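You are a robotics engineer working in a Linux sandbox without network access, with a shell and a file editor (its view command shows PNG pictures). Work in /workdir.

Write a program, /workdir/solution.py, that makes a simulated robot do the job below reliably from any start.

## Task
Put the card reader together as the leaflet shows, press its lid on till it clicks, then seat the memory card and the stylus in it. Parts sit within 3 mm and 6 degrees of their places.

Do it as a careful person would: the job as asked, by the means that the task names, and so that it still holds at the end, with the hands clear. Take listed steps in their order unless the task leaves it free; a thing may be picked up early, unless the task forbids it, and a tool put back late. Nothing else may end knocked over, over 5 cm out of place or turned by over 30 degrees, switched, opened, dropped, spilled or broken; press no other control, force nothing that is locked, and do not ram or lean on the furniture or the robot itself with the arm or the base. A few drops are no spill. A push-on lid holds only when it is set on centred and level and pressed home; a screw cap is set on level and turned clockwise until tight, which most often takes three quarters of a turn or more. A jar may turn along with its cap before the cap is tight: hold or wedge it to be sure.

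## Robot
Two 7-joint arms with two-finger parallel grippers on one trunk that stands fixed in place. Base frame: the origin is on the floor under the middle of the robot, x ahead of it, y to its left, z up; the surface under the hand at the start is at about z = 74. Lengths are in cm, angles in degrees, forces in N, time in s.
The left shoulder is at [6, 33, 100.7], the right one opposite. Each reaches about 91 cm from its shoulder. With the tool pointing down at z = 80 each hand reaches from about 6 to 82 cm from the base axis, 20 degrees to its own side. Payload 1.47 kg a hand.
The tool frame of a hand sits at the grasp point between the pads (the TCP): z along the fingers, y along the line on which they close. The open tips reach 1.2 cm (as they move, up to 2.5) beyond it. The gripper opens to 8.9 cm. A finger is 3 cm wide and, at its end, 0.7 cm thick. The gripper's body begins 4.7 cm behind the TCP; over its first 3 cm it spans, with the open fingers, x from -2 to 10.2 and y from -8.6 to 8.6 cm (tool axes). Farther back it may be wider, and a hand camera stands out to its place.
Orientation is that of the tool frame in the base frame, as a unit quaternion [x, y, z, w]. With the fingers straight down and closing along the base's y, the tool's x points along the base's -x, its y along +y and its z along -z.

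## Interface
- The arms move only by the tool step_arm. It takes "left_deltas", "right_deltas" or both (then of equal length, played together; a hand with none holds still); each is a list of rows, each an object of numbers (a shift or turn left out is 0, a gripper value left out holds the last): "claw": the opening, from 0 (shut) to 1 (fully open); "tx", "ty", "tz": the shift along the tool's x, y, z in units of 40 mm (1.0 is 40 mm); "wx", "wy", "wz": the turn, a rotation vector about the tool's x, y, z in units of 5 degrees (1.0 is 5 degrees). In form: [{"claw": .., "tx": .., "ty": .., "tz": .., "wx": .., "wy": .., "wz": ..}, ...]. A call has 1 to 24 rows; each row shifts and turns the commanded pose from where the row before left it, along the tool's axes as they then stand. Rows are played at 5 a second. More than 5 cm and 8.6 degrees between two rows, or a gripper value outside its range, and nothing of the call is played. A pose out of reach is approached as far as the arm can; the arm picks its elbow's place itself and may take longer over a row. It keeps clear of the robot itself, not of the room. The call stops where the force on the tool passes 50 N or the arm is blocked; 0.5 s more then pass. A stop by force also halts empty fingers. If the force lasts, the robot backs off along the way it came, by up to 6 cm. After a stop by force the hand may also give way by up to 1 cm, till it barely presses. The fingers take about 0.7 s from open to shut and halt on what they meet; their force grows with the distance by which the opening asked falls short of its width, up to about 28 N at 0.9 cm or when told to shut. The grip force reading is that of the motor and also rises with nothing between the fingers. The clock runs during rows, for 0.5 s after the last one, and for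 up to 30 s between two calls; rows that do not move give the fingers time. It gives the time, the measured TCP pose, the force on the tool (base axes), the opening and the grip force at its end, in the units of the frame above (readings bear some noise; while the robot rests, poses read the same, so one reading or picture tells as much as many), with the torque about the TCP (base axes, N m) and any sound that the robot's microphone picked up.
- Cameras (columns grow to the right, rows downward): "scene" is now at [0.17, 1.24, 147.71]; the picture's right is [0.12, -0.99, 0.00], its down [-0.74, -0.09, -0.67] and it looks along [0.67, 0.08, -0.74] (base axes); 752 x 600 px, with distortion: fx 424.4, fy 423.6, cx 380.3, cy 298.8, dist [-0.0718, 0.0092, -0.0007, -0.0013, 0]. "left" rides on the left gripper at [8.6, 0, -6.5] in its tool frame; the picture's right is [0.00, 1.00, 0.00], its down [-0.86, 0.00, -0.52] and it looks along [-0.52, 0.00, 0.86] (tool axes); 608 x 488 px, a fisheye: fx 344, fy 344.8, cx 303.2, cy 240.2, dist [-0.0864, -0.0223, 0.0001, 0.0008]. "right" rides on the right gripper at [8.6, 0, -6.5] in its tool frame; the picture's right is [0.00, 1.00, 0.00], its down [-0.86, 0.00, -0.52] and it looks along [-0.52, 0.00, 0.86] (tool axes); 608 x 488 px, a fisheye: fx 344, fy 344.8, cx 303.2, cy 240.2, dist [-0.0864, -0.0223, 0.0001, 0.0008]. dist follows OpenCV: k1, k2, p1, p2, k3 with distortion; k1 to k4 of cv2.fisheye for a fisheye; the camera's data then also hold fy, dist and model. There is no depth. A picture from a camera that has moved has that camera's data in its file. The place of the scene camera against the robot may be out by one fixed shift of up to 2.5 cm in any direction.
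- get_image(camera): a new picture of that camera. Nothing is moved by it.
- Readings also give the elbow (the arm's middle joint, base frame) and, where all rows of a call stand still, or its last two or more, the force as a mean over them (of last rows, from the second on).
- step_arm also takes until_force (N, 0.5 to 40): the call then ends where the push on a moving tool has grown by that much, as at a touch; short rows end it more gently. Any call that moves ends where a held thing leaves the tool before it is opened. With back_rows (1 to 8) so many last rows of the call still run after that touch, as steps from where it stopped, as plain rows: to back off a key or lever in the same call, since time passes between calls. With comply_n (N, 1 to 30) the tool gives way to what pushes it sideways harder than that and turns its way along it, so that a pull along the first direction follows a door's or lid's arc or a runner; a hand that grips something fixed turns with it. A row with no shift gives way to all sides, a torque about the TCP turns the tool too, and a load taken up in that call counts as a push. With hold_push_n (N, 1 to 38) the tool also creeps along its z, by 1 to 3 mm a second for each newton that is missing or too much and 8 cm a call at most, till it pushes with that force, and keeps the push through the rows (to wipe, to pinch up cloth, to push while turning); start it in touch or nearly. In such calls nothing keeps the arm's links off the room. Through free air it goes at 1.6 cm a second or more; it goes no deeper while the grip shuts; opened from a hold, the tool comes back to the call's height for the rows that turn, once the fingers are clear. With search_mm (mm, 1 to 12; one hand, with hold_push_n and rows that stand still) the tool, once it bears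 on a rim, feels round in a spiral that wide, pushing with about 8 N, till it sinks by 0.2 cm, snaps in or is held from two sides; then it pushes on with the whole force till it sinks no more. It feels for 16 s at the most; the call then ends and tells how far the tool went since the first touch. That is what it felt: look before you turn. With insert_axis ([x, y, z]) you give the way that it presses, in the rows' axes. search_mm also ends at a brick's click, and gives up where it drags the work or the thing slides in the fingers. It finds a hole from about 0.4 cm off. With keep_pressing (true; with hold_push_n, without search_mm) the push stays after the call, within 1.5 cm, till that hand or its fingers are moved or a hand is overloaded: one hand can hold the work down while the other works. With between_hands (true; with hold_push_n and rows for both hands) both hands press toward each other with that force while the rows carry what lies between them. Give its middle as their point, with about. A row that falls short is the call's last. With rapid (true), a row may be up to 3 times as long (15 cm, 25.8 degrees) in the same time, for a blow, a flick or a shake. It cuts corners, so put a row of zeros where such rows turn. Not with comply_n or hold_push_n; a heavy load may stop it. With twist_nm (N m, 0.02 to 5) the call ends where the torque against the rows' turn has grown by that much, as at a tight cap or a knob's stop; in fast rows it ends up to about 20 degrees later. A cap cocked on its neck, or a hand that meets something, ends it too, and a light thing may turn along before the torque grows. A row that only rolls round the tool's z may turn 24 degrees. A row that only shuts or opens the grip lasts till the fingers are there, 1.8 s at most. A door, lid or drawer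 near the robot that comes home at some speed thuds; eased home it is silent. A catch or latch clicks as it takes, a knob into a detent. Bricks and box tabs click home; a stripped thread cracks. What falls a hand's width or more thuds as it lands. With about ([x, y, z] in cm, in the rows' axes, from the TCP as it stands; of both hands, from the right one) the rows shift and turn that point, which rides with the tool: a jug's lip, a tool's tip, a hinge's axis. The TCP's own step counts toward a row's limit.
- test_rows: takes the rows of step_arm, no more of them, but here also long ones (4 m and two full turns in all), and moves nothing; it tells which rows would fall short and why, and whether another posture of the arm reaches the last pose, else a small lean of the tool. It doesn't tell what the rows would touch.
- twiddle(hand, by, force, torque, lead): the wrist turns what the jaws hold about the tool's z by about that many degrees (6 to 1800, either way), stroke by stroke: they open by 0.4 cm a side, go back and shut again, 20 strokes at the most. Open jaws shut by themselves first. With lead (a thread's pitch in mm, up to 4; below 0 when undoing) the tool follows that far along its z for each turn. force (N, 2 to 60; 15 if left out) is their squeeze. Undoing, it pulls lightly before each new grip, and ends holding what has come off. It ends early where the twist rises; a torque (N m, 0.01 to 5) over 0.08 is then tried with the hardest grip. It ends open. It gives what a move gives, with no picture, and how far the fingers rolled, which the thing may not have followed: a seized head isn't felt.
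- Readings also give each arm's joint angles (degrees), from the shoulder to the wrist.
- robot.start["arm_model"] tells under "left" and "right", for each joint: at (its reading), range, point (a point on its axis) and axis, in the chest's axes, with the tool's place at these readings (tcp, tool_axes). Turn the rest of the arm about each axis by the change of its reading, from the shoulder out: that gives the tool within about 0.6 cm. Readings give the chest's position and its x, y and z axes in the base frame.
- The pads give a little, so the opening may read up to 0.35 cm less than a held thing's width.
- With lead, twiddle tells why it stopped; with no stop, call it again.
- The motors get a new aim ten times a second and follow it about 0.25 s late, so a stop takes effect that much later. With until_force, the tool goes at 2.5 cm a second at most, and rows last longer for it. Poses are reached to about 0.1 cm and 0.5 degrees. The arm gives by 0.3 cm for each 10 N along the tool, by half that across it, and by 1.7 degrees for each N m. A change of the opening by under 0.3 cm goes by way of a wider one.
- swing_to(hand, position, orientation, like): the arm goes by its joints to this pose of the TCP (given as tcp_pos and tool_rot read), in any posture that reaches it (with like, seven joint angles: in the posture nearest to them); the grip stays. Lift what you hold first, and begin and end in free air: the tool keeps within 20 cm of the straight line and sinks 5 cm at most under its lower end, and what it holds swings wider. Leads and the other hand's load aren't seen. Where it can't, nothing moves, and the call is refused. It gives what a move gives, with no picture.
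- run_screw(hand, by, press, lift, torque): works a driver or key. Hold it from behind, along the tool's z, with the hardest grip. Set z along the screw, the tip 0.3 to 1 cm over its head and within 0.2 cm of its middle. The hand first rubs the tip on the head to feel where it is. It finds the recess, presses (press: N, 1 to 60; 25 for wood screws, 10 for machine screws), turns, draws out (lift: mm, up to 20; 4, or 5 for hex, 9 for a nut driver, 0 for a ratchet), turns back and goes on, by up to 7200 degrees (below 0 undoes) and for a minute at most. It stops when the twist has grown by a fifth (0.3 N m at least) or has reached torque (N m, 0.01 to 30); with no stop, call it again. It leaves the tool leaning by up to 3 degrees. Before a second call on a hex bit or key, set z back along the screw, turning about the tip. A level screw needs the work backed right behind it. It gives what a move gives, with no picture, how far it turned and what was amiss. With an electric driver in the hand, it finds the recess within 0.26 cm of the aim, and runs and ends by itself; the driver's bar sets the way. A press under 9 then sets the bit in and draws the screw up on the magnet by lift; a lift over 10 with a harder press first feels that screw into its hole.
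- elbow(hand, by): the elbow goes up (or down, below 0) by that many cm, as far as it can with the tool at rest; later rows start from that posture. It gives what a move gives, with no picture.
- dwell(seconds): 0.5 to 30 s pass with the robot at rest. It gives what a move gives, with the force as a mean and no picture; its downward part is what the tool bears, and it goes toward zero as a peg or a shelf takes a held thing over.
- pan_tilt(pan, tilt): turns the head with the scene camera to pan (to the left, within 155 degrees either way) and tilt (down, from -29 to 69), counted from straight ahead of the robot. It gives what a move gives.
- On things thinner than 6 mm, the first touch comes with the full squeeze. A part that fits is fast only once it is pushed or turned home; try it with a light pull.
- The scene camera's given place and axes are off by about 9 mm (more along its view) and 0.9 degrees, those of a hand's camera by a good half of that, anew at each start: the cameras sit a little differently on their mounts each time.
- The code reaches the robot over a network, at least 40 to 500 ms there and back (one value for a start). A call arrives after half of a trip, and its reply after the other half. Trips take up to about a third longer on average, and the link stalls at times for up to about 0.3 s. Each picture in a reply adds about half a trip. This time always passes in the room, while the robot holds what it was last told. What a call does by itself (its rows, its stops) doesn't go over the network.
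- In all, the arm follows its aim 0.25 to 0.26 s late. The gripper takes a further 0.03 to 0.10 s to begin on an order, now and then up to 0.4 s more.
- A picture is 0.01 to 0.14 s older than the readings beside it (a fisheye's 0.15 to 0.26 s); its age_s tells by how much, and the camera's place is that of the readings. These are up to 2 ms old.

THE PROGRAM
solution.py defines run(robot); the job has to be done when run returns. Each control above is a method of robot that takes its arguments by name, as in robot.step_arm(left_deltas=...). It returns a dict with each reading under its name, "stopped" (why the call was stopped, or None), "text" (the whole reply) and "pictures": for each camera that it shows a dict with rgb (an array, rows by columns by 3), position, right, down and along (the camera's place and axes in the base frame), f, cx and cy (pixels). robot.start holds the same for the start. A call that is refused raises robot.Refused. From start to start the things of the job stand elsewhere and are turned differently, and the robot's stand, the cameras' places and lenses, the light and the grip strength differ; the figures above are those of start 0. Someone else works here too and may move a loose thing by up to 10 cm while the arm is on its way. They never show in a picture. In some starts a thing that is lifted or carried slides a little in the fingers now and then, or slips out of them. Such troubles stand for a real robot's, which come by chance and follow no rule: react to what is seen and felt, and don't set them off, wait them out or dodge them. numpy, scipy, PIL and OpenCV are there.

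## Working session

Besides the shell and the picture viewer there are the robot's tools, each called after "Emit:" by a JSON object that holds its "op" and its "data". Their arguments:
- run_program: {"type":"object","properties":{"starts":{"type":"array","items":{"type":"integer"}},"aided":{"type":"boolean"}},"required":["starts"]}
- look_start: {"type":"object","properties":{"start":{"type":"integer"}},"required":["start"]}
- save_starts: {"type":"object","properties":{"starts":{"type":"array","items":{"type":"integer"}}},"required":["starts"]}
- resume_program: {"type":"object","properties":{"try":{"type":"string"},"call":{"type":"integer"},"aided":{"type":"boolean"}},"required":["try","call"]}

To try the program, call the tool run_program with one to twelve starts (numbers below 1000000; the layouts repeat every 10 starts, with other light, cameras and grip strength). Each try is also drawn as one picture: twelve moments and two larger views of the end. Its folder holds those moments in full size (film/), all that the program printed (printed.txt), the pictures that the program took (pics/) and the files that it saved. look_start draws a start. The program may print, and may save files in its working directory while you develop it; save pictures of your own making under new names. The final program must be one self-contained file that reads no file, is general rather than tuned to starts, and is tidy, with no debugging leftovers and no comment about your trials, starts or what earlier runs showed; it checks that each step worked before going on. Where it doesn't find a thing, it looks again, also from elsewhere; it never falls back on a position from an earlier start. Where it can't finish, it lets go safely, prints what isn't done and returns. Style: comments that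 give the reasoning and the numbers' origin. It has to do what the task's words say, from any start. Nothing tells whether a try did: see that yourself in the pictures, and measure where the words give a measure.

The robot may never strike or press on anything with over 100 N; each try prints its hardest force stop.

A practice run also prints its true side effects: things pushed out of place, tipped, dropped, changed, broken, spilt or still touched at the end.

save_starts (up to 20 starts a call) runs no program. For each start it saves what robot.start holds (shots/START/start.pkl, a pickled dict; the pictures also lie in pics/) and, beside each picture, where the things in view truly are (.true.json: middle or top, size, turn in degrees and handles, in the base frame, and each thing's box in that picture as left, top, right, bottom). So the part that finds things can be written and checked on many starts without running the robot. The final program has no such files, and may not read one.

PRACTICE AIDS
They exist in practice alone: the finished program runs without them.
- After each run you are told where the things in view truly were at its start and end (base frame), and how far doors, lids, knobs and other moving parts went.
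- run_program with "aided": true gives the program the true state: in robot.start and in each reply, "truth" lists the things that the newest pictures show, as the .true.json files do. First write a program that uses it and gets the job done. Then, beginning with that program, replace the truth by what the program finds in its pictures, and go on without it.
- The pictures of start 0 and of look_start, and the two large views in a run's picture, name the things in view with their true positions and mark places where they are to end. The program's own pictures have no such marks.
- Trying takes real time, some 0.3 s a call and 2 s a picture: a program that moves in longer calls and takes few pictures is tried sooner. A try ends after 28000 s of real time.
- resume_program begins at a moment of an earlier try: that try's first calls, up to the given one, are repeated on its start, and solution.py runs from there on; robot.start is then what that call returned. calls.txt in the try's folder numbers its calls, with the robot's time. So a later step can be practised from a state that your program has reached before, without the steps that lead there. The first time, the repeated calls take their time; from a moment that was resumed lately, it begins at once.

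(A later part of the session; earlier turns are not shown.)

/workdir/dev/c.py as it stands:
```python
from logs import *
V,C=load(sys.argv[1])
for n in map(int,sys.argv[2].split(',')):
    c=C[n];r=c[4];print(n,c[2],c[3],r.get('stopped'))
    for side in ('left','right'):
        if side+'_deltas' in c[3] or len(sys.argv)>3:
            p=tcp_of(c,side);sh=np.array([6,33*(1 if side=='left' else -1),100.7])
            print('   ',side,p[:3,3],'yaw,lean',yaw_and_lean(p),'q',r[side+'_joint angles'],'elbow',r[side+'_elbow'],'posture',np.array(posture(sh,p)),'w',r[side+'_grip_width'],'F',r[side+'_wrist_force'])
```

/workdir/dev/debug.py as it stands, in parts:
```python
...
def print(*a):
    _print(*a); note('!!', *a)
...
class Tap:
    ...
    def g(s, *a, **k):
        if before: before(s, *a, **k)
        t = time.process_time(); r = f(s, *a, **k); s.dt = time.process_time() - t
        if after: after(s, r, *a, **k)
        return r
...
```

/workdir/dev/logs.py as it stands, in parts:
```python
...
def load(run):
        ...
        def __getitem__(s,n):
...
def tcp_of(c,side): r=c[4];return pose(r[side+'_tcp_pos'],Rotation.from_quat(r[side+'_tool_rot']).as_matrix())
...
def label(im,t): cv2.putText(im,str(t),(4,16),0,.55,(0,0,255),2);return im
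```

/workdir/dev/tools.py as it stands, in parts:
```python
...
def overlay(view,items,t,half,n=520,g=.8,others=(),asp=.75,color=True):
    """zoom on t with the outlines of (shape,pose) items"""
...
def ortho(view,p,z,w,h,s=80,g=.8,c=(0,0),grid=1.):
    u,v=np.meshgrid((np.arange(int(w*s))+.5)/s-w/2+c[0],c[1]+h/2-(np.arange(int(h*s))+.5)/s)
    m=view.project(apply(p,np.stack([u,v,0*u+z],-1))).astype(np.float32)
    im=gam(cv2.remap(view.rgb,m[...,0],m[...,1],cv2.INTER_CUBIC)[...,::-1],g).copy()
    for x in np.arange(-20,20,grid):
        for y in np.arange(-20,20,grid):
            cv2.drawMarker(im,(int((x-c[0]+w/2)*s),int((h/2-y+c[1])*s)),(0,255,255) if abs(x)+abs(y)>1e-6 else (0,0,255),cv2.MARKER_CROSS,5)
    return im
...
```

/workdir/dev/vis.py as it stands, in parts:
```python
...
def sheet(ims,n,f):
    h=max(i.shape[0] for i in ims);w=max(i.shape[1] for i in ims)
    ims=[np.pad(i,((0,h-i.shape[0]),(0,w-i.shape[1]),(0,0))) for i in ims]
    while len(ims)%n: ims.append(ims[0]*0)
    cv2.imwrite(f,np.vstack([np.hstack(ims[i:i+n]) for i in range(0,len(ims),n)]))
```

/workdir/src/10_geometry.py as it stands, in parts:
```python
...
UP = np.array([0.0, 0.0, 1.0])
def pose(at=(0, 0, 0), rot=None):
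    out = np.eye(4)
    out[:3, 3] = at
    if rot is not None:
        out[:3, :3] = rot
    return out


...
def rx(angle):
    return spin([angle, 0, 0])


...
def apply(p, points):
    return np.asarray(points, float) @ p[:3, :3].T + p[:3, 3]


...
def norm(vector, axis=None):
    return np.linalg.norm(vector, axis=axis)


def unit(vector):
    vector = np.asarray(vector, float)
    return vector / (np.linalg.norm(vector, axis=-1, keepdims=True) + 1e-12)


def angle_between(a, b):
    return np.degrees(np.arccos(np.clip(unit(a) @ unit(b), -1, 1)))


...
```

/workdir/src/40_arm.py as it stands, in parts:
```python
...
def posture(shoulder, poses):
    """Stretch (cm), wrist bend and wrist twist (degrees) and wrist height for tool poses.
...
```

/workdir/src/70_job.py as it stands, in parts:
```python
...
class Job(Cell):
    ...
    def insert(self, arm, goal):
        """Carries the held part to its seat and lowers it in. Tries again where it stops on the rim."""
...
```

View /tmp/a.png

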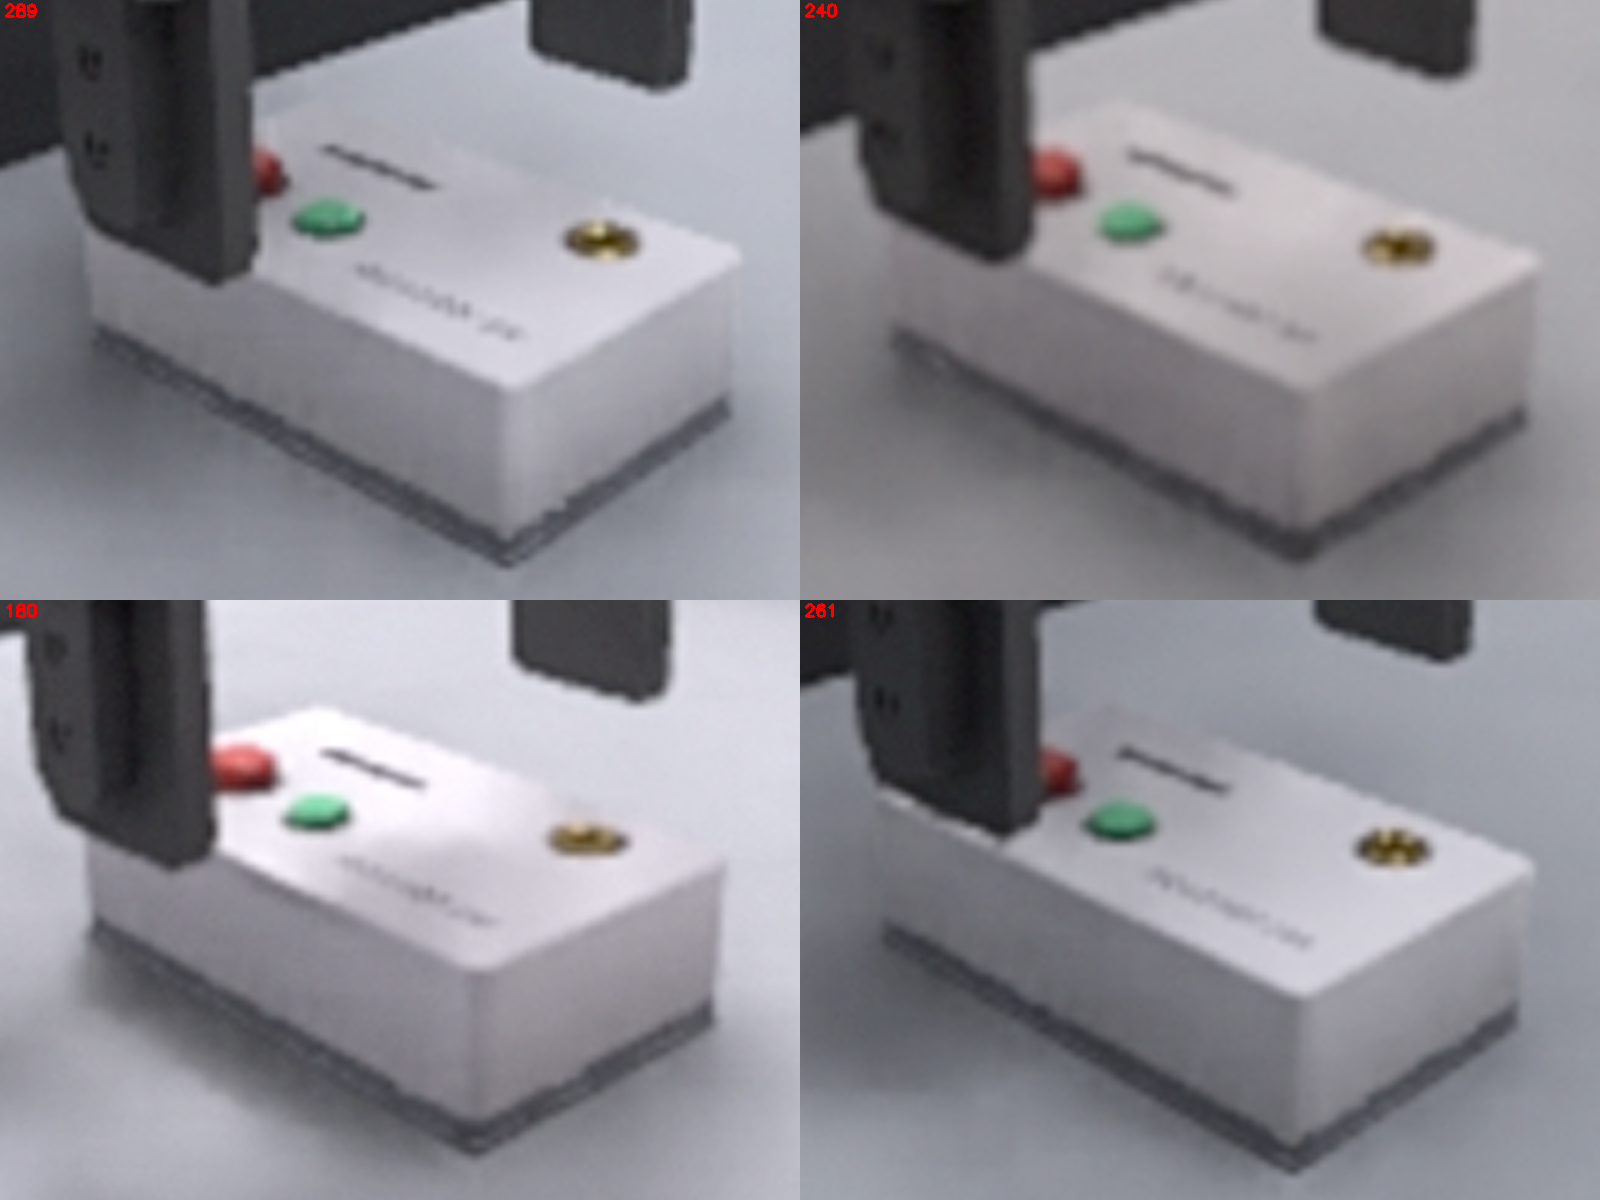

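```bash
cd /workdir; ls /workdir /tmp/*.png | head -80; cat dev/tools.py | head -60
```

```text
/tmp/a.png
/tmp/b.png

/workdir:
dev
notes.txt
pics
runs
shots
solution.py
src
start0
v
import sys,glob,pickle,json,time
sys.path.insert(0,'/workdir/dev')
for f in sorted(glob.glob('/workdir/src/*.py')): exec(compile(open(f).read(),f,'exec'))
from vis import pic,sheet,gam
np.set_printoptions(precision=3,suppress=True,linewidth=160)
def overlay(view,items,t,half,n=520,g=.8,others=(),asp=.75,color=True):
    """zoom on t with the outlines of (shape,pose) items"""
    c=view.project(np.array(t,float)); d=norm(np.array(t)-view.camera[:3,3]); hp=half/d*view.focal[0]
    s=n/2/hp; M=np.array([[-s,0,n/2+s*c[0]],[0,-s,n*asp/2+s*c[1]]])
    if not view.fisheye: M=np.array([[s,0,n/2-s*c[0]],[0,s,n*asp/2-s*c[1]]])
    im=gam(cv2.warpAffine(np.ascontiguousarray(view.rgb[...,::-1]),M,(n,int(n*asp)),flags=cv2.INTER_CUBIC),g).copy()
    for k,(sh,p) in enumerate(items):
        o=Outline(view,sh,p,others=list(others)+[x for j,x in enumerate(items) if j!=k],most=5000)
        off,w=o.match(p,2)
        for uv,a,b in zip(view.project(apply(p,o.points)),off,w):
            q=M@np.r_[uv,1]
            cv2.circle(im,(int(q[0]*16),int(q[1]*16)),14,(0,255,255) if (b>.3 and abs(a)<.7) else (255,0,255),-1,cv2.LINE_AA,4)
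    return im
def ortho(view,p,z,w,h,s=80,g=.8,c=(0,0),grid=1.):
    u,v=np.meshgrid((np.arange(int(w*s))+.5)/s-w/2+c[0],c[1]+h/2-(np.arange(int(h*s))+.5)/s)
    m=view.project(apply(p,np.stack([u,v,0*u+z],-1))).astype(np.float32)
    im=gam(cv2.remap(view.rgb,m[...,0],m[...,1],cv2.INTER_CUBIC)[...,::-1],g).copy()
    for x in np.arange(-20,20,grid):
        for y in np.arange(-20,20,grid):
            cv2.drawMarker(im,(int((x-c[0]+w/2)*s),int((h/2-y+c[1])*s)),(0,255,255) if abs(x)+abs(y)>1e-6 else (0,0,255),cv2.MARKER_CROSS,5)
    return im
def merr(m): return np.r_[m.error[:3,3],turn_vector(m.error[:3,:3])]
def pstr(p): return '%s yaw %.2f tilt %.2f'%(p[:3,3],heading(p[:3,0]),angle_between(p[:3,2],UP))
def refine(build,P,free,items,reach=2,iters=4,prior=.1):
    """items: list of (views,pose). Fits the dims in dict P (keys free), poses fixed."""
    P=dict(P);P0=dict(P)
    def edges(sh): return np.concatenate([q.edges for s in sh.solids for q in [s]+s.cuts])
    for it in range(iters):
        sh=build(**P);E0=edges(sh)
        dE=[(edges(build(**{**P,k:P[k]+1e-3}))-E0)/1e-3 for k in free]
        H=np.eye(len(free))/prior**2;b=np.array([P0[k]-P[k] for k in free])/prior**2
        for views,p in items:
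            for v in views:
                o=Outline(v,sh,p,most=5000);off,w=o.match(p,reach);w=w/(1+(off/(.35*reach))**2)
                e=sh.edge[o.index];s=sh.share[o.index][:,None];uv=v.project(apply(p,o.points))
                J=np.stack([((v.project(apply(p,o.points+1e-3*(d[e,0]*(1-s)+d[e,1]*s)))-uv)*o.across).sum(1)/1e-3 for d in dE],1)
                H+=J.T@(J*w[:,None]);b+=J.T@(w*off)
        for k,x in zip(free,np.linalg.solve(H,b)): P[k]=float(P[k]+x)
    return P
def show(P): print(', '.join('%s=%.3f'%kv for kv in P.items()))
def pair(v): return v
FLAT=[3,3,.001,.01,.01,20]; FREE=[3,3,3,20,20,20]
def nominal(s,c):
    d=pickle.load(open(f'/workdir/shots/{s}/start.pkl','rb'))
    v=View(d['pictures'][c],Mount()); T=pose(d[c+'_tcp_pos'],Rotation.from_quat(d[c+'_tool_rot']).as_matrix())
    return pose((inverse(T)@v.given)[:3,3],ry(-31.05)@rz(90))
def _box(x0,x1,y0,y1,z0,z1): return prism(rect(x0,x1,min(y0,y1),max(y0,y1)),z0,z1,(.1,.1,.1))
def fing0(w):
    t=2.46-5.5+np.sqrt(5.5**2-(w/2-.9)**2);h=w/2;out=[]
    for s in(-1,1):
        out+=[_box(-1.52,1.52,s*(h+.16),s*(h+.74),t-3.55,t),prism(oblong(3.72,2.96,.2),0,.14,(.1,.1,.1),place=pose([0,s*(h+(.02 if s>0 else .16)),t-1.82],np.array([[0,1,0],[0,0,1],[1,0,0.]]))),_box(-.75,.75,s*(h+.74),s*(h+1.42),t-3.5,t-.96)]
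    return Shape(out)
def calib0(pics,ws,N):
    m=Mount();V=[View(p,m) for p in pics]
    # dark silhouette search for a first shift
```

```bash
cd /workdir; ls v | head -80; cat > dev/t10.py <<'E'
from logs import *
# views that see the leaflet's last panels from nearest
best=[]
for run in ('010_start0','010_start1','010_start3','010_start8'):
    V,C=load(run)
    for n in sorted(V):
        e=dict.__getitem__(V,n)
        if 'leaflet' not in e[2]: continue
        L=e[2]['leaflet']@pose([0,0,.3],rx(-30));g=e[1]['given']
        for tag,pt in (('9',(14,0,6)),('8',(0,0,6)),('7',(-14,0,6))):
            q=apply(L,pt);to=q-g[:3,3]
            if angle_between(to,g[:3,2])<32: best.append((tag,norm(to)/abs(unit(to)@L[:3,1]),run,n,pt))
ims=[]
for tag in '789':
    for b in sorted(x for x in best if x[0]==tag)[:2]:
        V,C=load(b[2]);v=V[b[3]];L=v.things['leaflet']@pose([0,0,.3],rx(-30))
        print(b);ims.append(ortho(v,L@pose(rot=rx(90)),0,14,11,s=45,c=(b[4][0],b[4][2]),grid=100))
sheet(ims,3,'/tmp/a.png')
E
OMP_NUM_THREADS=1 python dev/t10.py
```

```text
a.png
b.png
sv.png
('7', np.float64(16.379190733403107), '010_start1', 599, (-14, 0, 6))
('7', np.float64(16.476133347733548), '010_start1', 287, (-14, 0, 6))
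('8', np.float64(23.100875269454967), '010_start0', 760, (0, 0, 6))
('8', np.float64(23.558731457048058), '010_start0', 718, (0, 0, 6))
('9', np.float64(17.370210977678692), '010_start0', 432, (14, 0, 6))
('9', np.float64(17.829401103296068), '010_start0', 348, (14, 0, 6))
```

View /tmp/a.png

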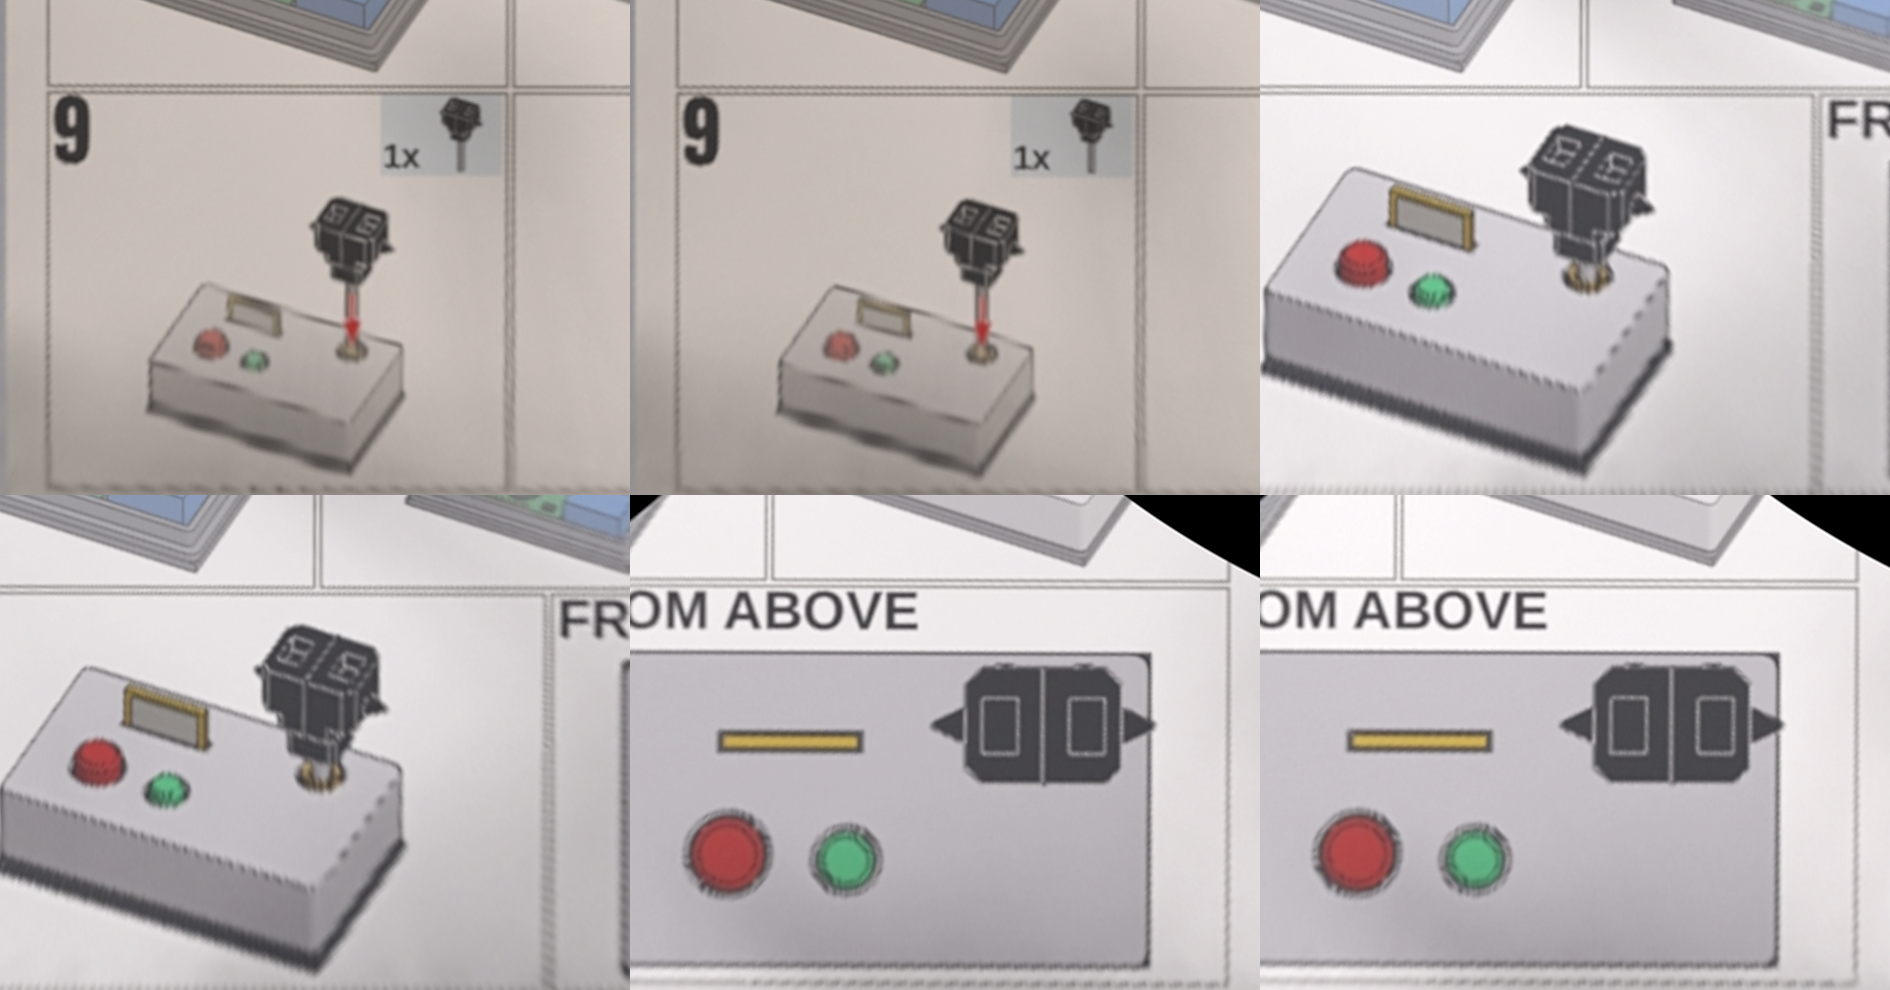

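```bash
cd /workdir; cat > dev/t11.py <<'E'
from logs import *
ims=[]
for run in ('010_start0','010_start1','010_start2','010_start3','010_start4','010_start8','009_start6','009_start7'):
    V,C=load(run);c=[]
    for n in sorted(V):
        e=dict.__getitem__(V,n)
        if 'stylus' not in e[2] or (len(e)>4 and 'stylus' in e[5]) or (e[3] and e[3][0]=='stylus'): continue
        q=apply(e[2]['stylus'],[0,0,5.8]);g=e[1]['given'];to=q-g[:3,3]
        if angle_between(to,g[:3,2])<35: c.append((norm(to),n))
    for d,n in sorted(c)[:3]:
        v=V[n];ims.append(label(overlay(v,[],apply(v.things['stylus'],[0,0,5.6]),2.8,n=310,g=.45,asp=1),'%s %d'%(run[-1],n)))
        t=v.truth.get('stylus');print(run,n,round(d,1),t)
sheet(ims,6,'/tmp/a.png')
E
OMP_NUM_THREADS=1 python dev/t11.py
```

```text
010_start0 23 15.8 {'name': 'reader stylus tool', 'centre': [68.7, -2.4, 75.6], 'size': [3.9, 2.1, 6.9], 'yaw': -13.0, 'tilt': 79, 'foot_top_z': [73.9, 77.4]}
010_start0 272 16.6 {'name': 'reader stylus tool', 'centre': [42.1, -12.9, 75.0], 'size': [3.9, 2.1, 6.9], 'yaw': 150.0, 'tilt': 90, 'foot_top_z': [74.0, 76.1]}
010_start0 37 16.9 {'name': 'reader stylus tool', 'centre': [42.1, -12.9, 75.0], 'size': [3.9, 2.1, 6.9], 'yaw': 150.0, 'tilt': 90, 'foot_top_z': [74.0, 76.1]}
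010_start1 36 13.1 {'name': 'reader stylus tool', 'centre': [40.9, 20.1, 75.0], 'size': [3.9, 2.1, 6.9], 'yaw': -120.0, 'tilt': 90, 'foot_top_z': [74.0, 76.1]}
010_start1 25 13.9 {'name': 'reader stylus tool', 'centre': [65.6, 4.8, 76.2], 'size': [3.9, 2.1, 6.9], 'yaw': -54.0, 'tilt': 90, 'foot_top_z': [75.2, 77.3]}
010_start1 23 15.2 {'name': 'reader stylus tool', 'centre': [65.6, 4.8, 76.2], 'size': [3.9, 2.1, 6.9], 'yaw': -54.0, 'tilt': 90, 'foot_top_z': [75.2, 77.3]}
010_start2 37 12.8 {'name': 'reader stylus tool', 'centre': [45.7, 16.9, 75.0], 'size': [3.9, 2.1, 6.9], 'yaw': 32.0, 'tilt': 90, 'foot_top_z': [74.0, 76.1]}
010_start2 25 15.1 {'name': 'reader stylus tool', 'centre': [70.3, 7.5, 75.7], 'size': [3.9, 2.1, 6.9], 'yaw': -140.0, 'tilt': 90, 'foot_top_z': [74.0, 77.4]}
010_start2 88 18.9 {'name': 'reader stylus tool', 'centre': [45.7, 16.9, 75.0], 'size': [3.9, 2.1, 6.9], 'yaw': 32.0, 'tilt': 90, 'foot_top_z': [74.0, 76.1]}
010_start4 22 12.7 {'name': 'reader stylus tool', 'centre': [62.8, 1.8, 75.4], 'size': [3.9, 2.1, 6.9], 'yaw': -137.0, 'tilt': 95, 'foot_top_z': [74.0, 76.7]}
010_start4 24 14.3 {'name': 'reader stylus tool', 'centre': [62.8, 1.8, 75.4], 'size': [3.9, 2.1, 6.9], 'yaw': -137.0, 'tilt': 95, 'foot_top_z': [74.0, 76.7]}
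010_start8 353 19.1 {'name': 'reader stylus tool', 'centre': [66.9, -14.4, 75.0], 'size': [3.9, 2.1, 6.9], 'yaw': -166.0, 'tilt': 77, 'foot_top_z': [72.4, 77.6]}
010_start8 633 19.2 {'name': 'reader stylus tool', 'centre': [66.9, -14.4, 75.0], 'size': [3.9, 2.1, 6.9], 'yaw': -166.0, 'tilt': 77, 'foot_top_z': [72.4, 77.6]}
010_start8 833 19.3 {'name': 'reader stylus tool', 'centre': [66.9, -14.4, 75.0], 'size': [3.9, 2.1, 6.9], 'yaw': -166.0, 'tilt': 77, 'foot_top_z': [72.4, 77.6]}
009_start6 102 16.0 None
009_start6 87 16.6 None
009_start6 104 19.4 None
```

View /tmp/a.png

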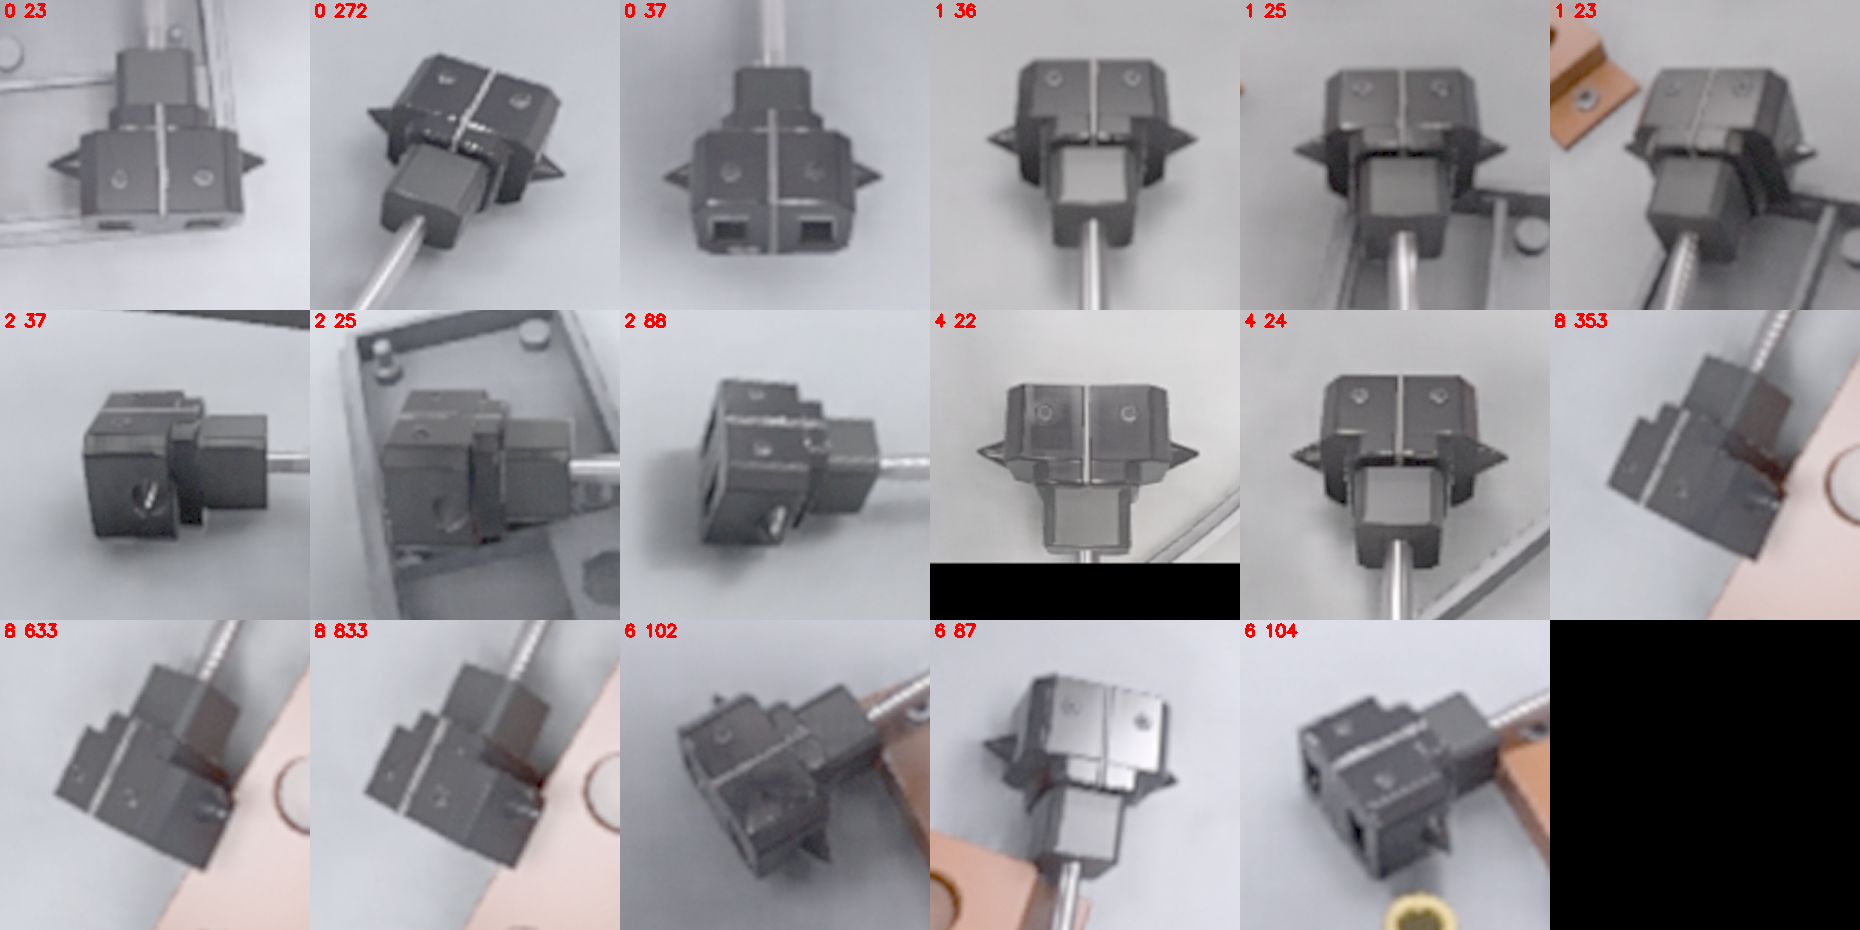

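```bash
cd /workdir; for s in 2 4; do echo "=== $s"; grep -v '^\[20\]   ' runs/010_start$s/notes.txt | cut -c1-200 | head -$((s==2?75:16)); done; grep -B6 "fell short" runs/010_start8/notes.txt | cut -c1-200 | head -20
```

```text
=== 2
[20] mounts [-0.17  0.    0.19  0.27  0.25 -0.39] [-0.02  0.15 -0.26  0.55  0.01  0.04]
[20] == advance shell lost set() t 31
[20] plan stylus ('left', 'w6.90', 'cost 13.2', '', 'tilt 6->30', 'goal [44.27 19.99 75.05] y30.0 t90.0') cpu 6
[28] picked stylus [72.44  4.84 75.76] y-140.6 t90.0 w 6.92 vs plan mm[-0.2 -0.4 -0. ] deg[-0. -0. -0.]
[32]   fit set_down stylus 0.50/222
[33]    stop {'until_force': 3.0} [46.64 17.55 76.79] F [0.0, 0.5, 1.0] w 6.92 stopped in row 11 (left hand): touch
[37] set down; goal [44.27 19.99 75.05] y30.0 t90.0 lost set()
[37] == advance shell lost set() t 108
[37] plan shell ('left', 'w5.00', 'cost 3.9', 'final', 'tilt 0->0', 'goal [44.  0. 74.] y0.0 t0.0') cpu 1
[44] picked shell [69.46  9.46 74.  ] y-122.1 t0.0 w 5.03 vs plan mm[ 0.  -0.  -0.6] deg[0. 0. 0.]
[48]   fit set_down shell 0.62/448
[49]    stop {'until_force': 3.0} [44.12 -0.06 76.9 ] F [-0.5, 0.2, 1.1] w 5.03 stopped in row 10 (left hand): touch
[53] set down; goal [44.  0. 74.] y0.0 t0.0 lost set()
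[53] == advance board lost set() t 141
[53] plan board ('left', 'w0.78', 'cost 4.3', 'final', 'tilt 15->15', 'goal [42.78 -0.05 74.7 ] y-0.0 t0.0') cpu 1
[61] picked board [78.16 29.57 74.  ] y130.3 t0.0 w 0.81 vs plan mm[-0.   0.  -2.1] deg[-0. -0. -0.]
[65]    stop {} [ 39.99 -38.76  95.01] F [0.5, 0.3, -0.1] w 8.89 stopped in row 9 (left hand): the held thing left the tool
[65] !! board: the right arm did not arrive: stopped in row 9 (left hand): the held thing left the tool; the commanded pose is now the measured one
[69] == advance board lost {'board'} t 177
[69] search board
[75]   found [42.65 -0.34 75.25] y0.1 t12.0 cpu 3
[75] == advance board lost set() t 191
[75] plan board ('right', 'w0.78', 'cost 4.2', 'final', 'tilt 12->0', 'goal [42.76  0.1  74.7 ] y-0.2 t0.0') cpu 1
[82] picked board [42.72 -0.5  75.33] y0.2 t12.2 w 0.82 vs plan mm[ 0.  -0.   0.3] deg[0. 0. 0.]
[85]  watcher [ 9.95 10.16 11.86] tool y [0. 1. 0.] twist 157 71
[88]   fit sight board 0.65/661 shell 0.50/506
[88]  sight held mm[0.7 0.4 0.5] deg[0.3 0.  0.2] reader mm[ 0.4 -1.  -0. ] deg[0.  0.  0.7] home [42.88  1.2  78.02]
[88]  watcher [ 9.95 10.16 11.86] tool y [-0.01  1.   -0.01] twist 157 71
[90]    stop {'until_force': 3.0} [42.86  1.11 78.03] F [-1.2, -0.7, 0.3] w 0.82 stopped in row 14 (right hand): touch
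[90]  inserted at [42.86  1.11 78.03]
[95]   fit inspect board 0.70/881 shell 0.62/751
[95] inspect board True [ 0.03 -0.03  0.44  0.17] lost set() seated ['shell']
[95] == advance battery lost set() t 222
[95] plan battery ('left', 'w2.80', 'cost 4.2', 'final', 'tilt 0->0', 'goal [47.04 -1.17 74.31] y0.5 t0.0') cpu 4
[101] !! battery: the battery is not where it was
[105] == advance battery lost {'battery'} t 262
[105] search battery
[109]   found [59.94 27.4  74.21] y26.9 t3.5 cpu 2
[109] == advance battery lost set() t 270
[109] plan battery ('left', 'w2.80', 'cost 4.2', 'final', 'tilt 4->0', 'goal [47.04 -1.17 74.31] y0.5 t0.0') cpu 2
[117] picked battery [59.81 27.4  74.  ] y-152.1 t0.0 w 2.80 vs plan mm[-0.  -0.  -0.8] deg[0. 0. 0.]
[121]  watcher [ 10.11 -10.07  11.78] tool y [-0.01  1.   -0.  ] twist -100 -33
[124]   fit sight battery 0.61/164 board 0.67/771 shell 0.58/637
[124]  sight held mm[0.9 0.5 0.6] deg[-0.3 -2.1  0.3] reader mm[-0.   0.   0.5] deg[-0.1  0.  -0.2] home [47.07 -1.23 78.19]
[124]  watcher [ 10.11 -10.07  11.78] tool y [0. 1. 0.] twist -100 -33
[126]    stop {'until_force': 3.0} [47.04 -1.28 78.22] F [0.3, 0.6, 0.1] w 2.8 stopped in row 13 (left hand): touch
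[126]  inserted at [47.04 -1.28 78.22]
[131]   fit inspect battery 0.85/170 board 0.70/902 shell 0.61/671
[131] inspect battery True [ 0.06 -0.04  2.04  1.2 ] lost set() seated ['shell', 'board']
[131] == advance sleeve lost set() t 318
[131] plan sleeve ('left', 'w1.10', 'cost 6.9', 'final', 'tilt 30->30', 'goal [46.98  1.04 74.35] y-105.4 t0.0') cpu 2
[137] !! sleeve: the left arm did not arrive: fell short
[141] == advance sleeve lost set() t 338
[141] plan sleeve ('left', 'w1.10', 'cost 6.9', 'final', 'tilt 30->30', 'goal [46.98  1.04 74.35] y-105.4 t0.0') cpu 2
[146] !! sleeve: the left arm did not arrive: fell short
[150] == advance sleeve lost set() t 352
[150] plan sleeve ('left', 'w1.10', 'cost 6.9', 'final', 'tilt 30->30', 'goal [46.98  1.04 74.35] y-105.4 t0.0') cpu 2
[155] !! sleeve: the left arm did not arrive: fell short
[159] == advance sleeve lost set() t 366
[159] plan sleeve ('left', 'w1.10', 'cost 6.9', 'final', 'tilt 30->30', 'goal [46.98  1.04 74.35] y-105.4 t0.0') cpu 2
[164] !! sleeve: the left arm did not arrive: fell short
[168] == advance sleeve lost set() t 380
[168] plan sleeve ('left', 'w1.10', 'cost 6.9', 'final', 'tilt 30->30', 'goal [46.98  1.04 74.35] y-105.4 t0.0') cpu 2
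[173] !! sleeve: the left arm did not arrive: fell short
[177] == advance sleeve lost set() t 394
[177] plan sleeve ('left', 'w1.10', 'cost 6.9', 'final', 'tilt 30->30', 'goal [46.98  1.04 74.35] y74.6 t0.0') cpu 2
[183] !! sleeve: the left arm did not arrive: fell short
[187] == advance sleeve lost set() t 412
[187] plan sleeve ('left', 'w1.10', 'cost 6.9', 'final', 'tilt 31->30', 'goal [46.98  1.04 74.35] y74.6 t0.0') cpu 2
[192] !! sleeve: the left arm did not arrive: fell short
[196] == advance sleeve lost set() t 426
[196] plan sleeve ('left', 'w1.10', 'cost 6.9', 'final', 'tilt 30->30', 'goal [46.98  1.04 74.35] y74.6 t0.0') cpu 2
[201] !! sleeve: the left arm did not arrive: fell short
[205] == advance sleeve lost set() t 439
[205] plan sleeve ('left', 'w1.10', 'cost 6.9', 'final', 'tilt 30->30', 'goal [46.98  1.04 74.35] y74.6 t0.0') cpu 2
=== 4
[20] mounts [-0.31  0.57 -1.16 -0.47 -0.14  0.29] [-0.35  0.28  0.12 -0.08  0.53 -0.27]
[20] == advance shell lost set() t 31
[20] plan stylus ('right', 'w2.68', 'cost 10.7', '', 'tilt 12->15', 'goal [39.27 19.99 75.05] y-150.0 t90.0') cpu 7
[27] picked stylus [64.94 -0.6  75.69] y42.8 t95.3 w 2.79 vs plan mm[ 0.  -1.5 -0.1] deg[-0.  0. -0.]
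[29] !! shell: the right arm did not arrive: fell short
[33] == advance shell lost set() t 94
[33] unload
[34] !! shell: the right arm did not arrive: fell short
[38] == advance shell lost set() t 100
[38] unload
[39] !! shell: the right arm did not arrive: fell short
[43] == advance shell lost set() t 108
[43] unload
[44] !! shell: the right arm did not arrive: fell short
[48] == advance shell lost set() t 114
[48] unload
[165] picked pipe [ 73.55 -11.38  74.49] y-169.7 t90.0 w 2.42 vs plan mm[-0.1 -0.5 -0. ] deg[ 0.  0. -0.]
[168]   fit set_down pipe 0.89/103
[169]    stop {'until_force': 3.0} [ 45.99 -19.54  77.09] F [0.0, 0.4, 0.2] w 2.42 stopped in row 13 (right hand): touch
[173] set down; goal [ 47.2  -19.    74.49] y90.0 t90.0 lost set()
[173] == advance pipe lost set() t 454
[173] plan pipe ('left', 'w0.98', 'cost 15.3', '', 'tilt 60->30', 'goal [ 46. -19.  74.] y15.0 t0.0') cpu 6
[176] !! pipe: the left arm did not arrive: fell short
```

```bash
cd /workdir; export OMP_NUM_THREADS=1; python dev/c.py 010_start2 132,133,134,135,136,137,146; echo; python dev/c.py 010_start4 27,28,29,34; echo; python dev/c.py 010_start8 174,175,176; echo;python dev/c.py 010_start3 181,182,187; python - <<'E'
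import sys; sys.path.insert(0,'/workdir/dev')
from logs import *
V,C=load('010_start2'); print(C[137][4]['text'])
E
```

```text
132 step_arm {'right_deltas': 24} None
    right [ 39.21 -47.12  97.93] yaw,lean (np.float64(-110.04413554503091), array([0.094, 0.066, 0.   ])) q [-134.0, 43.3, 124.6, 133.8, -35.4, 77.3, -61.5] elbow [-3.18, -49.0, 124.03] posture [ 35.992  65.417  93.053 122.643] w 8.82 F [-0.5, 1.3, 0.4]
133 step_arm {'left_deltas': 10} None
    left [71.09 -0.11 83.55] yaw,lean (np.float64(9.744125914521955), array([  5.438, -29.672,   0.   ])) q [175.0, -64.7, -118.0, 76.3, -88.7, 64.3, -98.8] elbow [33.77, 30.76, 111.14] posture [  57.027   35.282 -114.096  103.385] w 5.11 F [-0.3, 0.1, -0.2]
134 get_image {'camera': 'left'} None
135 step_arm {'left_deltas': 6} None
    left [76.26  0.91 82.61] yaw,lean (np.float64(9.507567008793137), array([  5.262, -29.698,   0.   ])) q [175.5, -87.8, -90.1, 61.9, -116.2, 79.7, -110.7] elbow [35.33, 30.04, 102.01] posture [  60.638   38.588 -122.218  101.961] w 5.11 F [0.1, 0.0, 1.0]
136 get_image {'camera': 'left'} None
137 step_arm {'left_deltas': 5} None
    left [76.26  0.9  82.61] yaw,lean (np.float64(9.507567008793137), array([  5.147, -29.708,   0.   ])) q [175.5, -87.8, -90.0, 61.9, -116.2, 79.7, -110.7] elbow [35.54, 29.93, 101.52] posture [  60.618   38.441 -122.258  101.949] w 1.82 F [-0.1, 0.3, 0.3]
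146 step_arm {'left_deltas': 5} None
    left [75.95  0.71 82.43] yaw,lean (np.float64(9.507567008793137), array([  5.147, -29.708,   0.   ])) q [175.3, -88.9, -88.6, 62.8, -117.8, 80.7, -110.4] elbow [35.55, 30.37, 101.07] posture [  60.455   38.105 -121.583  101.807] w 1.8 F [-0.1, -0.4, -0.4]

27 step_arm {'right_deltas': 3} None
    right [60.22  4.86 76.84] yaw,lean (np.float64(132.78734193940554), array([6.797, 6.671, 0.   ])) q [175.0, -83.4, -99.7, 66.3, -70.8, 81.5, 106.2] elbow [35.54, -30.44, 103.3] posture [ 59.378  58.859 -73.467 101.593] w 2.79 F [-0.3, 0.0, 0.8]
28 step_arm {'right_deltas': 4} None
    right [60.17  4.9  78.37] yaw,lean (np.float64(132.78734193940554), array([6.797, 6.671, 0.   ])) q [174.9, -82.1, -99.0, 66.3, -69.9, 82.6, 106.3] elbow [35.38, -30.54, 103.68] posture [ 59.395  60.332 -73.808 103.115] w 2.79 F [0.0, -0.2, 0.5]
29 step_arm {'right_deltas': 24} None
    right [54.79  7.56 80.88] yaw,lean (np.float64(-175.18517231131977), array([0.839, 1.87 , 0.   ])) q [175.2, -85.0, -88.6, 76.9, -83.4, 92.3, 67.5] elbow [35.43, -30.24, 103.21] posture [ 56.465  56.326 -33.119 105.691] w 2.79 F [-0.4, -0.1, -0.3]
34 step_arm {'right_deltas': 19} None
    right [54.53  7.54 82.19] yaw,lean (np.float64(-172.31850585743913), array([0.212, 1.966, 0.   ])) q [175.4, -82.9, -89.0, 76.7, -81.4, 92.9, 64.8] elbow [35.45, -30.08, 104.57] posture [ 56.591  58.367 -30.857 107.062] w 2.79 F [0.2, -0.7, -0.1]

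174 step_arm {'right_deltas': 24} None
    right [ 39.29 -45.97  97.22] yaw,lean (np.float64(-116.65736295178677), array([-0.473,  0.112,  0.   ])) q [112.3, 29.8, -139.3, 137.0, 20.0, 67.6, -102.1] elbow [4.95, -21.37, 127.88] posture [ 35.206  64.127  84.113 121.911] w 6.4 F [0.5, -0.4, 0.5]
175 step_arm {'right_deltas': 4} None
    right [ 38.89 -47.23  97.89] yaw,lean (np.float64(-109.95025344091728), array([0.253, 0.038, 0.   ])) q [112.5, 28.6, -141.8, 135.9, 18.7, 68.5, -110.0] elbow [5.09, -21.92, 128.39] posture [ 35.785  65.477  93.673 122.608] w 6.4 F [0.8, 0.5, 0.5]
176 step_arm {'left_deltas': 22} None
    left [41.29 -9.16 84.15] yaw,lean (np.float64(164.9920158298798), array([  0.292, -46.492,   0.   ])) q [132.5, 61.1, -71.4, 128.4, 39.2, 16.0, 29.6] elbow [-8.51, 10.3, 113.59] posture [ 41.519  40.466 109.535 104.308] w 4.97 F [-0.7, 0.4, 0.2]

181 step_arm {'right_deltas': 24} None
    right [ 39.04 -46.97  98.03] yaw,lean (np.float64(-110.20375287794101), array([0.094, 0.066, 0.   ])) q [107.1, 31.0, -137.3, 135.4, 22.0, 69.9, -112.2] elbow [5.77, -20.6, 127.73] posture [ 35.883  65.667  92.78  122.743] w 8.91 F [0.7, -0.1, -1.3]
182 step_arm {'left_deltas': 6} None
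    left [ 45.96 -11.35  81.54] yaw,lean (np.float64(-1.1458773953669716), array([-0.803, -0.107,  0.   ])) q [175.2, -83.2, -88.4, 90.7, -83.3, 90.7, -95.1] elbow [35.5, 30.18, 104.33] posture [  52.096   49.376 -133.698  106.149] w 8.9 F [0.4, 0.2, -1.1]
187 step_arm {'left_deltas': 5} None
    left [ 46.16 -11.24  85.47] yaw,lean (np.float64(-1.1458773953669716), array([-0.804, -0.221,  0.   ])) q [175.4, -76.1, -89.5, 89.3, -76.3, 89.9, -96.4] elbow [34.77, 30.17, 107.9] posture [  52.67    54.295 -133.77   110.069] w 8.9 F [-0.2, 0.1, 0.2]
time_s: 335.3
left_tcp_pos: [76.26, 0.9, 82.61]
left_tool_rot: [-0.08, 0.962, 0.023, 0.259]
left_wrist_force: [-0.1, 0.3, 0.3]
left_ft_torque: [-0.04, -0.01, 0.03]
left_grip_width: 1.82
left_finger_force: 0.1
left_joint angles: [175.5, -87.8, -90.0, 61.9, -116.2, 79.7, -110.7]
left_elbow: [35.54, 29.93, 101.52]
left hand out of reach, approached as far as the arm can: row 2 (row 2: joint 1 at its end (1 is at the shoulder); short by 1.7 cm and 0.0 degrees)
right_tcp_pos: [39.21, -47.09, 97.92]
right_tool_rot: [0.819, 0.573, 0.0, -0.001]
right_wrist_force: [0.2, 0.5, -0.4]
right_ft_torque: [0.0, 0.02, -0.01]
right_grip_width: 8.82
right_finger_force: 0.1
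right_joint angles: [-134.0, 43.3, 124.6, 133.8, -35.4, 77.3, -61.5]
right_elbow: [-3.18, -49.0, 124.03]
left joints allow a turn about the tool's z of: [60.0, -280.0]
chest position: [-0.01, -0.0, 100.69]
chest axes: [[1.0, 0.0, 0.0], [0.0, 1.0, 0.0], [0.0, 0.0, 1.0]]
head pan, tilt: [9.1, 56.2]
```

```bash
cd /workdir; export OMP_NUM_THREADS=1; cat > dev/t12.py <<'E'
from logs import *
d=pickle.load(open('/workdir/shots/0/start.pkl','rb'))
for side in('left','right'):
    m=d['arm_model'][side]
    for k,v in m.items(): print(side,k,np.array(v).round(2).tolist())
V,C=load(sys.argv[1])
for side,sg in(('left',1),('right',-1)):
    print(side);last=None
    for n in sorted(C)[:int(sys.argv[2])]:
        c=C[n]
        if side+'_deltas' not in c[3]: continue
        p=tcp_of(c,side);sh=np.array([6,33*sg,100.7]);r=c[4];q=np.array(r[side+'_joint angles']);e=np.array(r[side+'_elbow'])-sh
        if last is not None and np.abs(q-last).max()<12: continue
        last=q
        w=p[:3,3]-24.7*p[:3,2]-sh;a=unit(w);up=unit(UP-a*a[2]);out=np.cross(up,a)*sg
        print(n,p[:3,3].round(0),'q',q.round(0),'elbow',e.round(0),'swivel %.0f'%np.degrees(np.arctan2(e@out,e@up)),'twist pred %.0f'%posture(sh,p)[2])
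E
python dev/t12.py 010_start0 290
```

```text
left at [76.44, -20.45, -54.71, 119.35, -17.3, 73.53, -151.43]
left range [[-175.0, 175.0], [-116.0, 118.0], [-175.0, 175.0], [-3.0, 181.0], [-175.0, 175.0], [-95.0, 178.0], [-175.0, 175.0]]
left point [[6.0, 33.0, 0.0], [6.0, 33.0, 0.0], [3.6, 42.95, 27.45], [8.43, 41.19, 28.51], [40.23, 26.52, 25.9], [40.23, 26.52, 25.9], [46.91, 22.89, 16.21]]
left axis [[0.0, 0.0, -1.0], [0.97, 0.23, 0.0], [0.08, -0.34, -0.94], [0.38, 0.88, -0.29], [-0.84, 0.46, 0.28], [0.48, 0.88, 0.0], [-0.0, 0.0, 1.0]]Traceback (most recent call last):
  File "/workdir/dev/t12.py", line 5, in <module>
    for k,v in m.items(): print(side,k,np.array(v).round(2).tolist())
                                       ~~~~~~~~~~~~~~~~~^^^
numpy._core._exceptions._UFuncOutputCastingError: Cannot cast ufunc 'multiply' output from dtype('float64') to dtype('bool') with casting rule 'same_kind'
```

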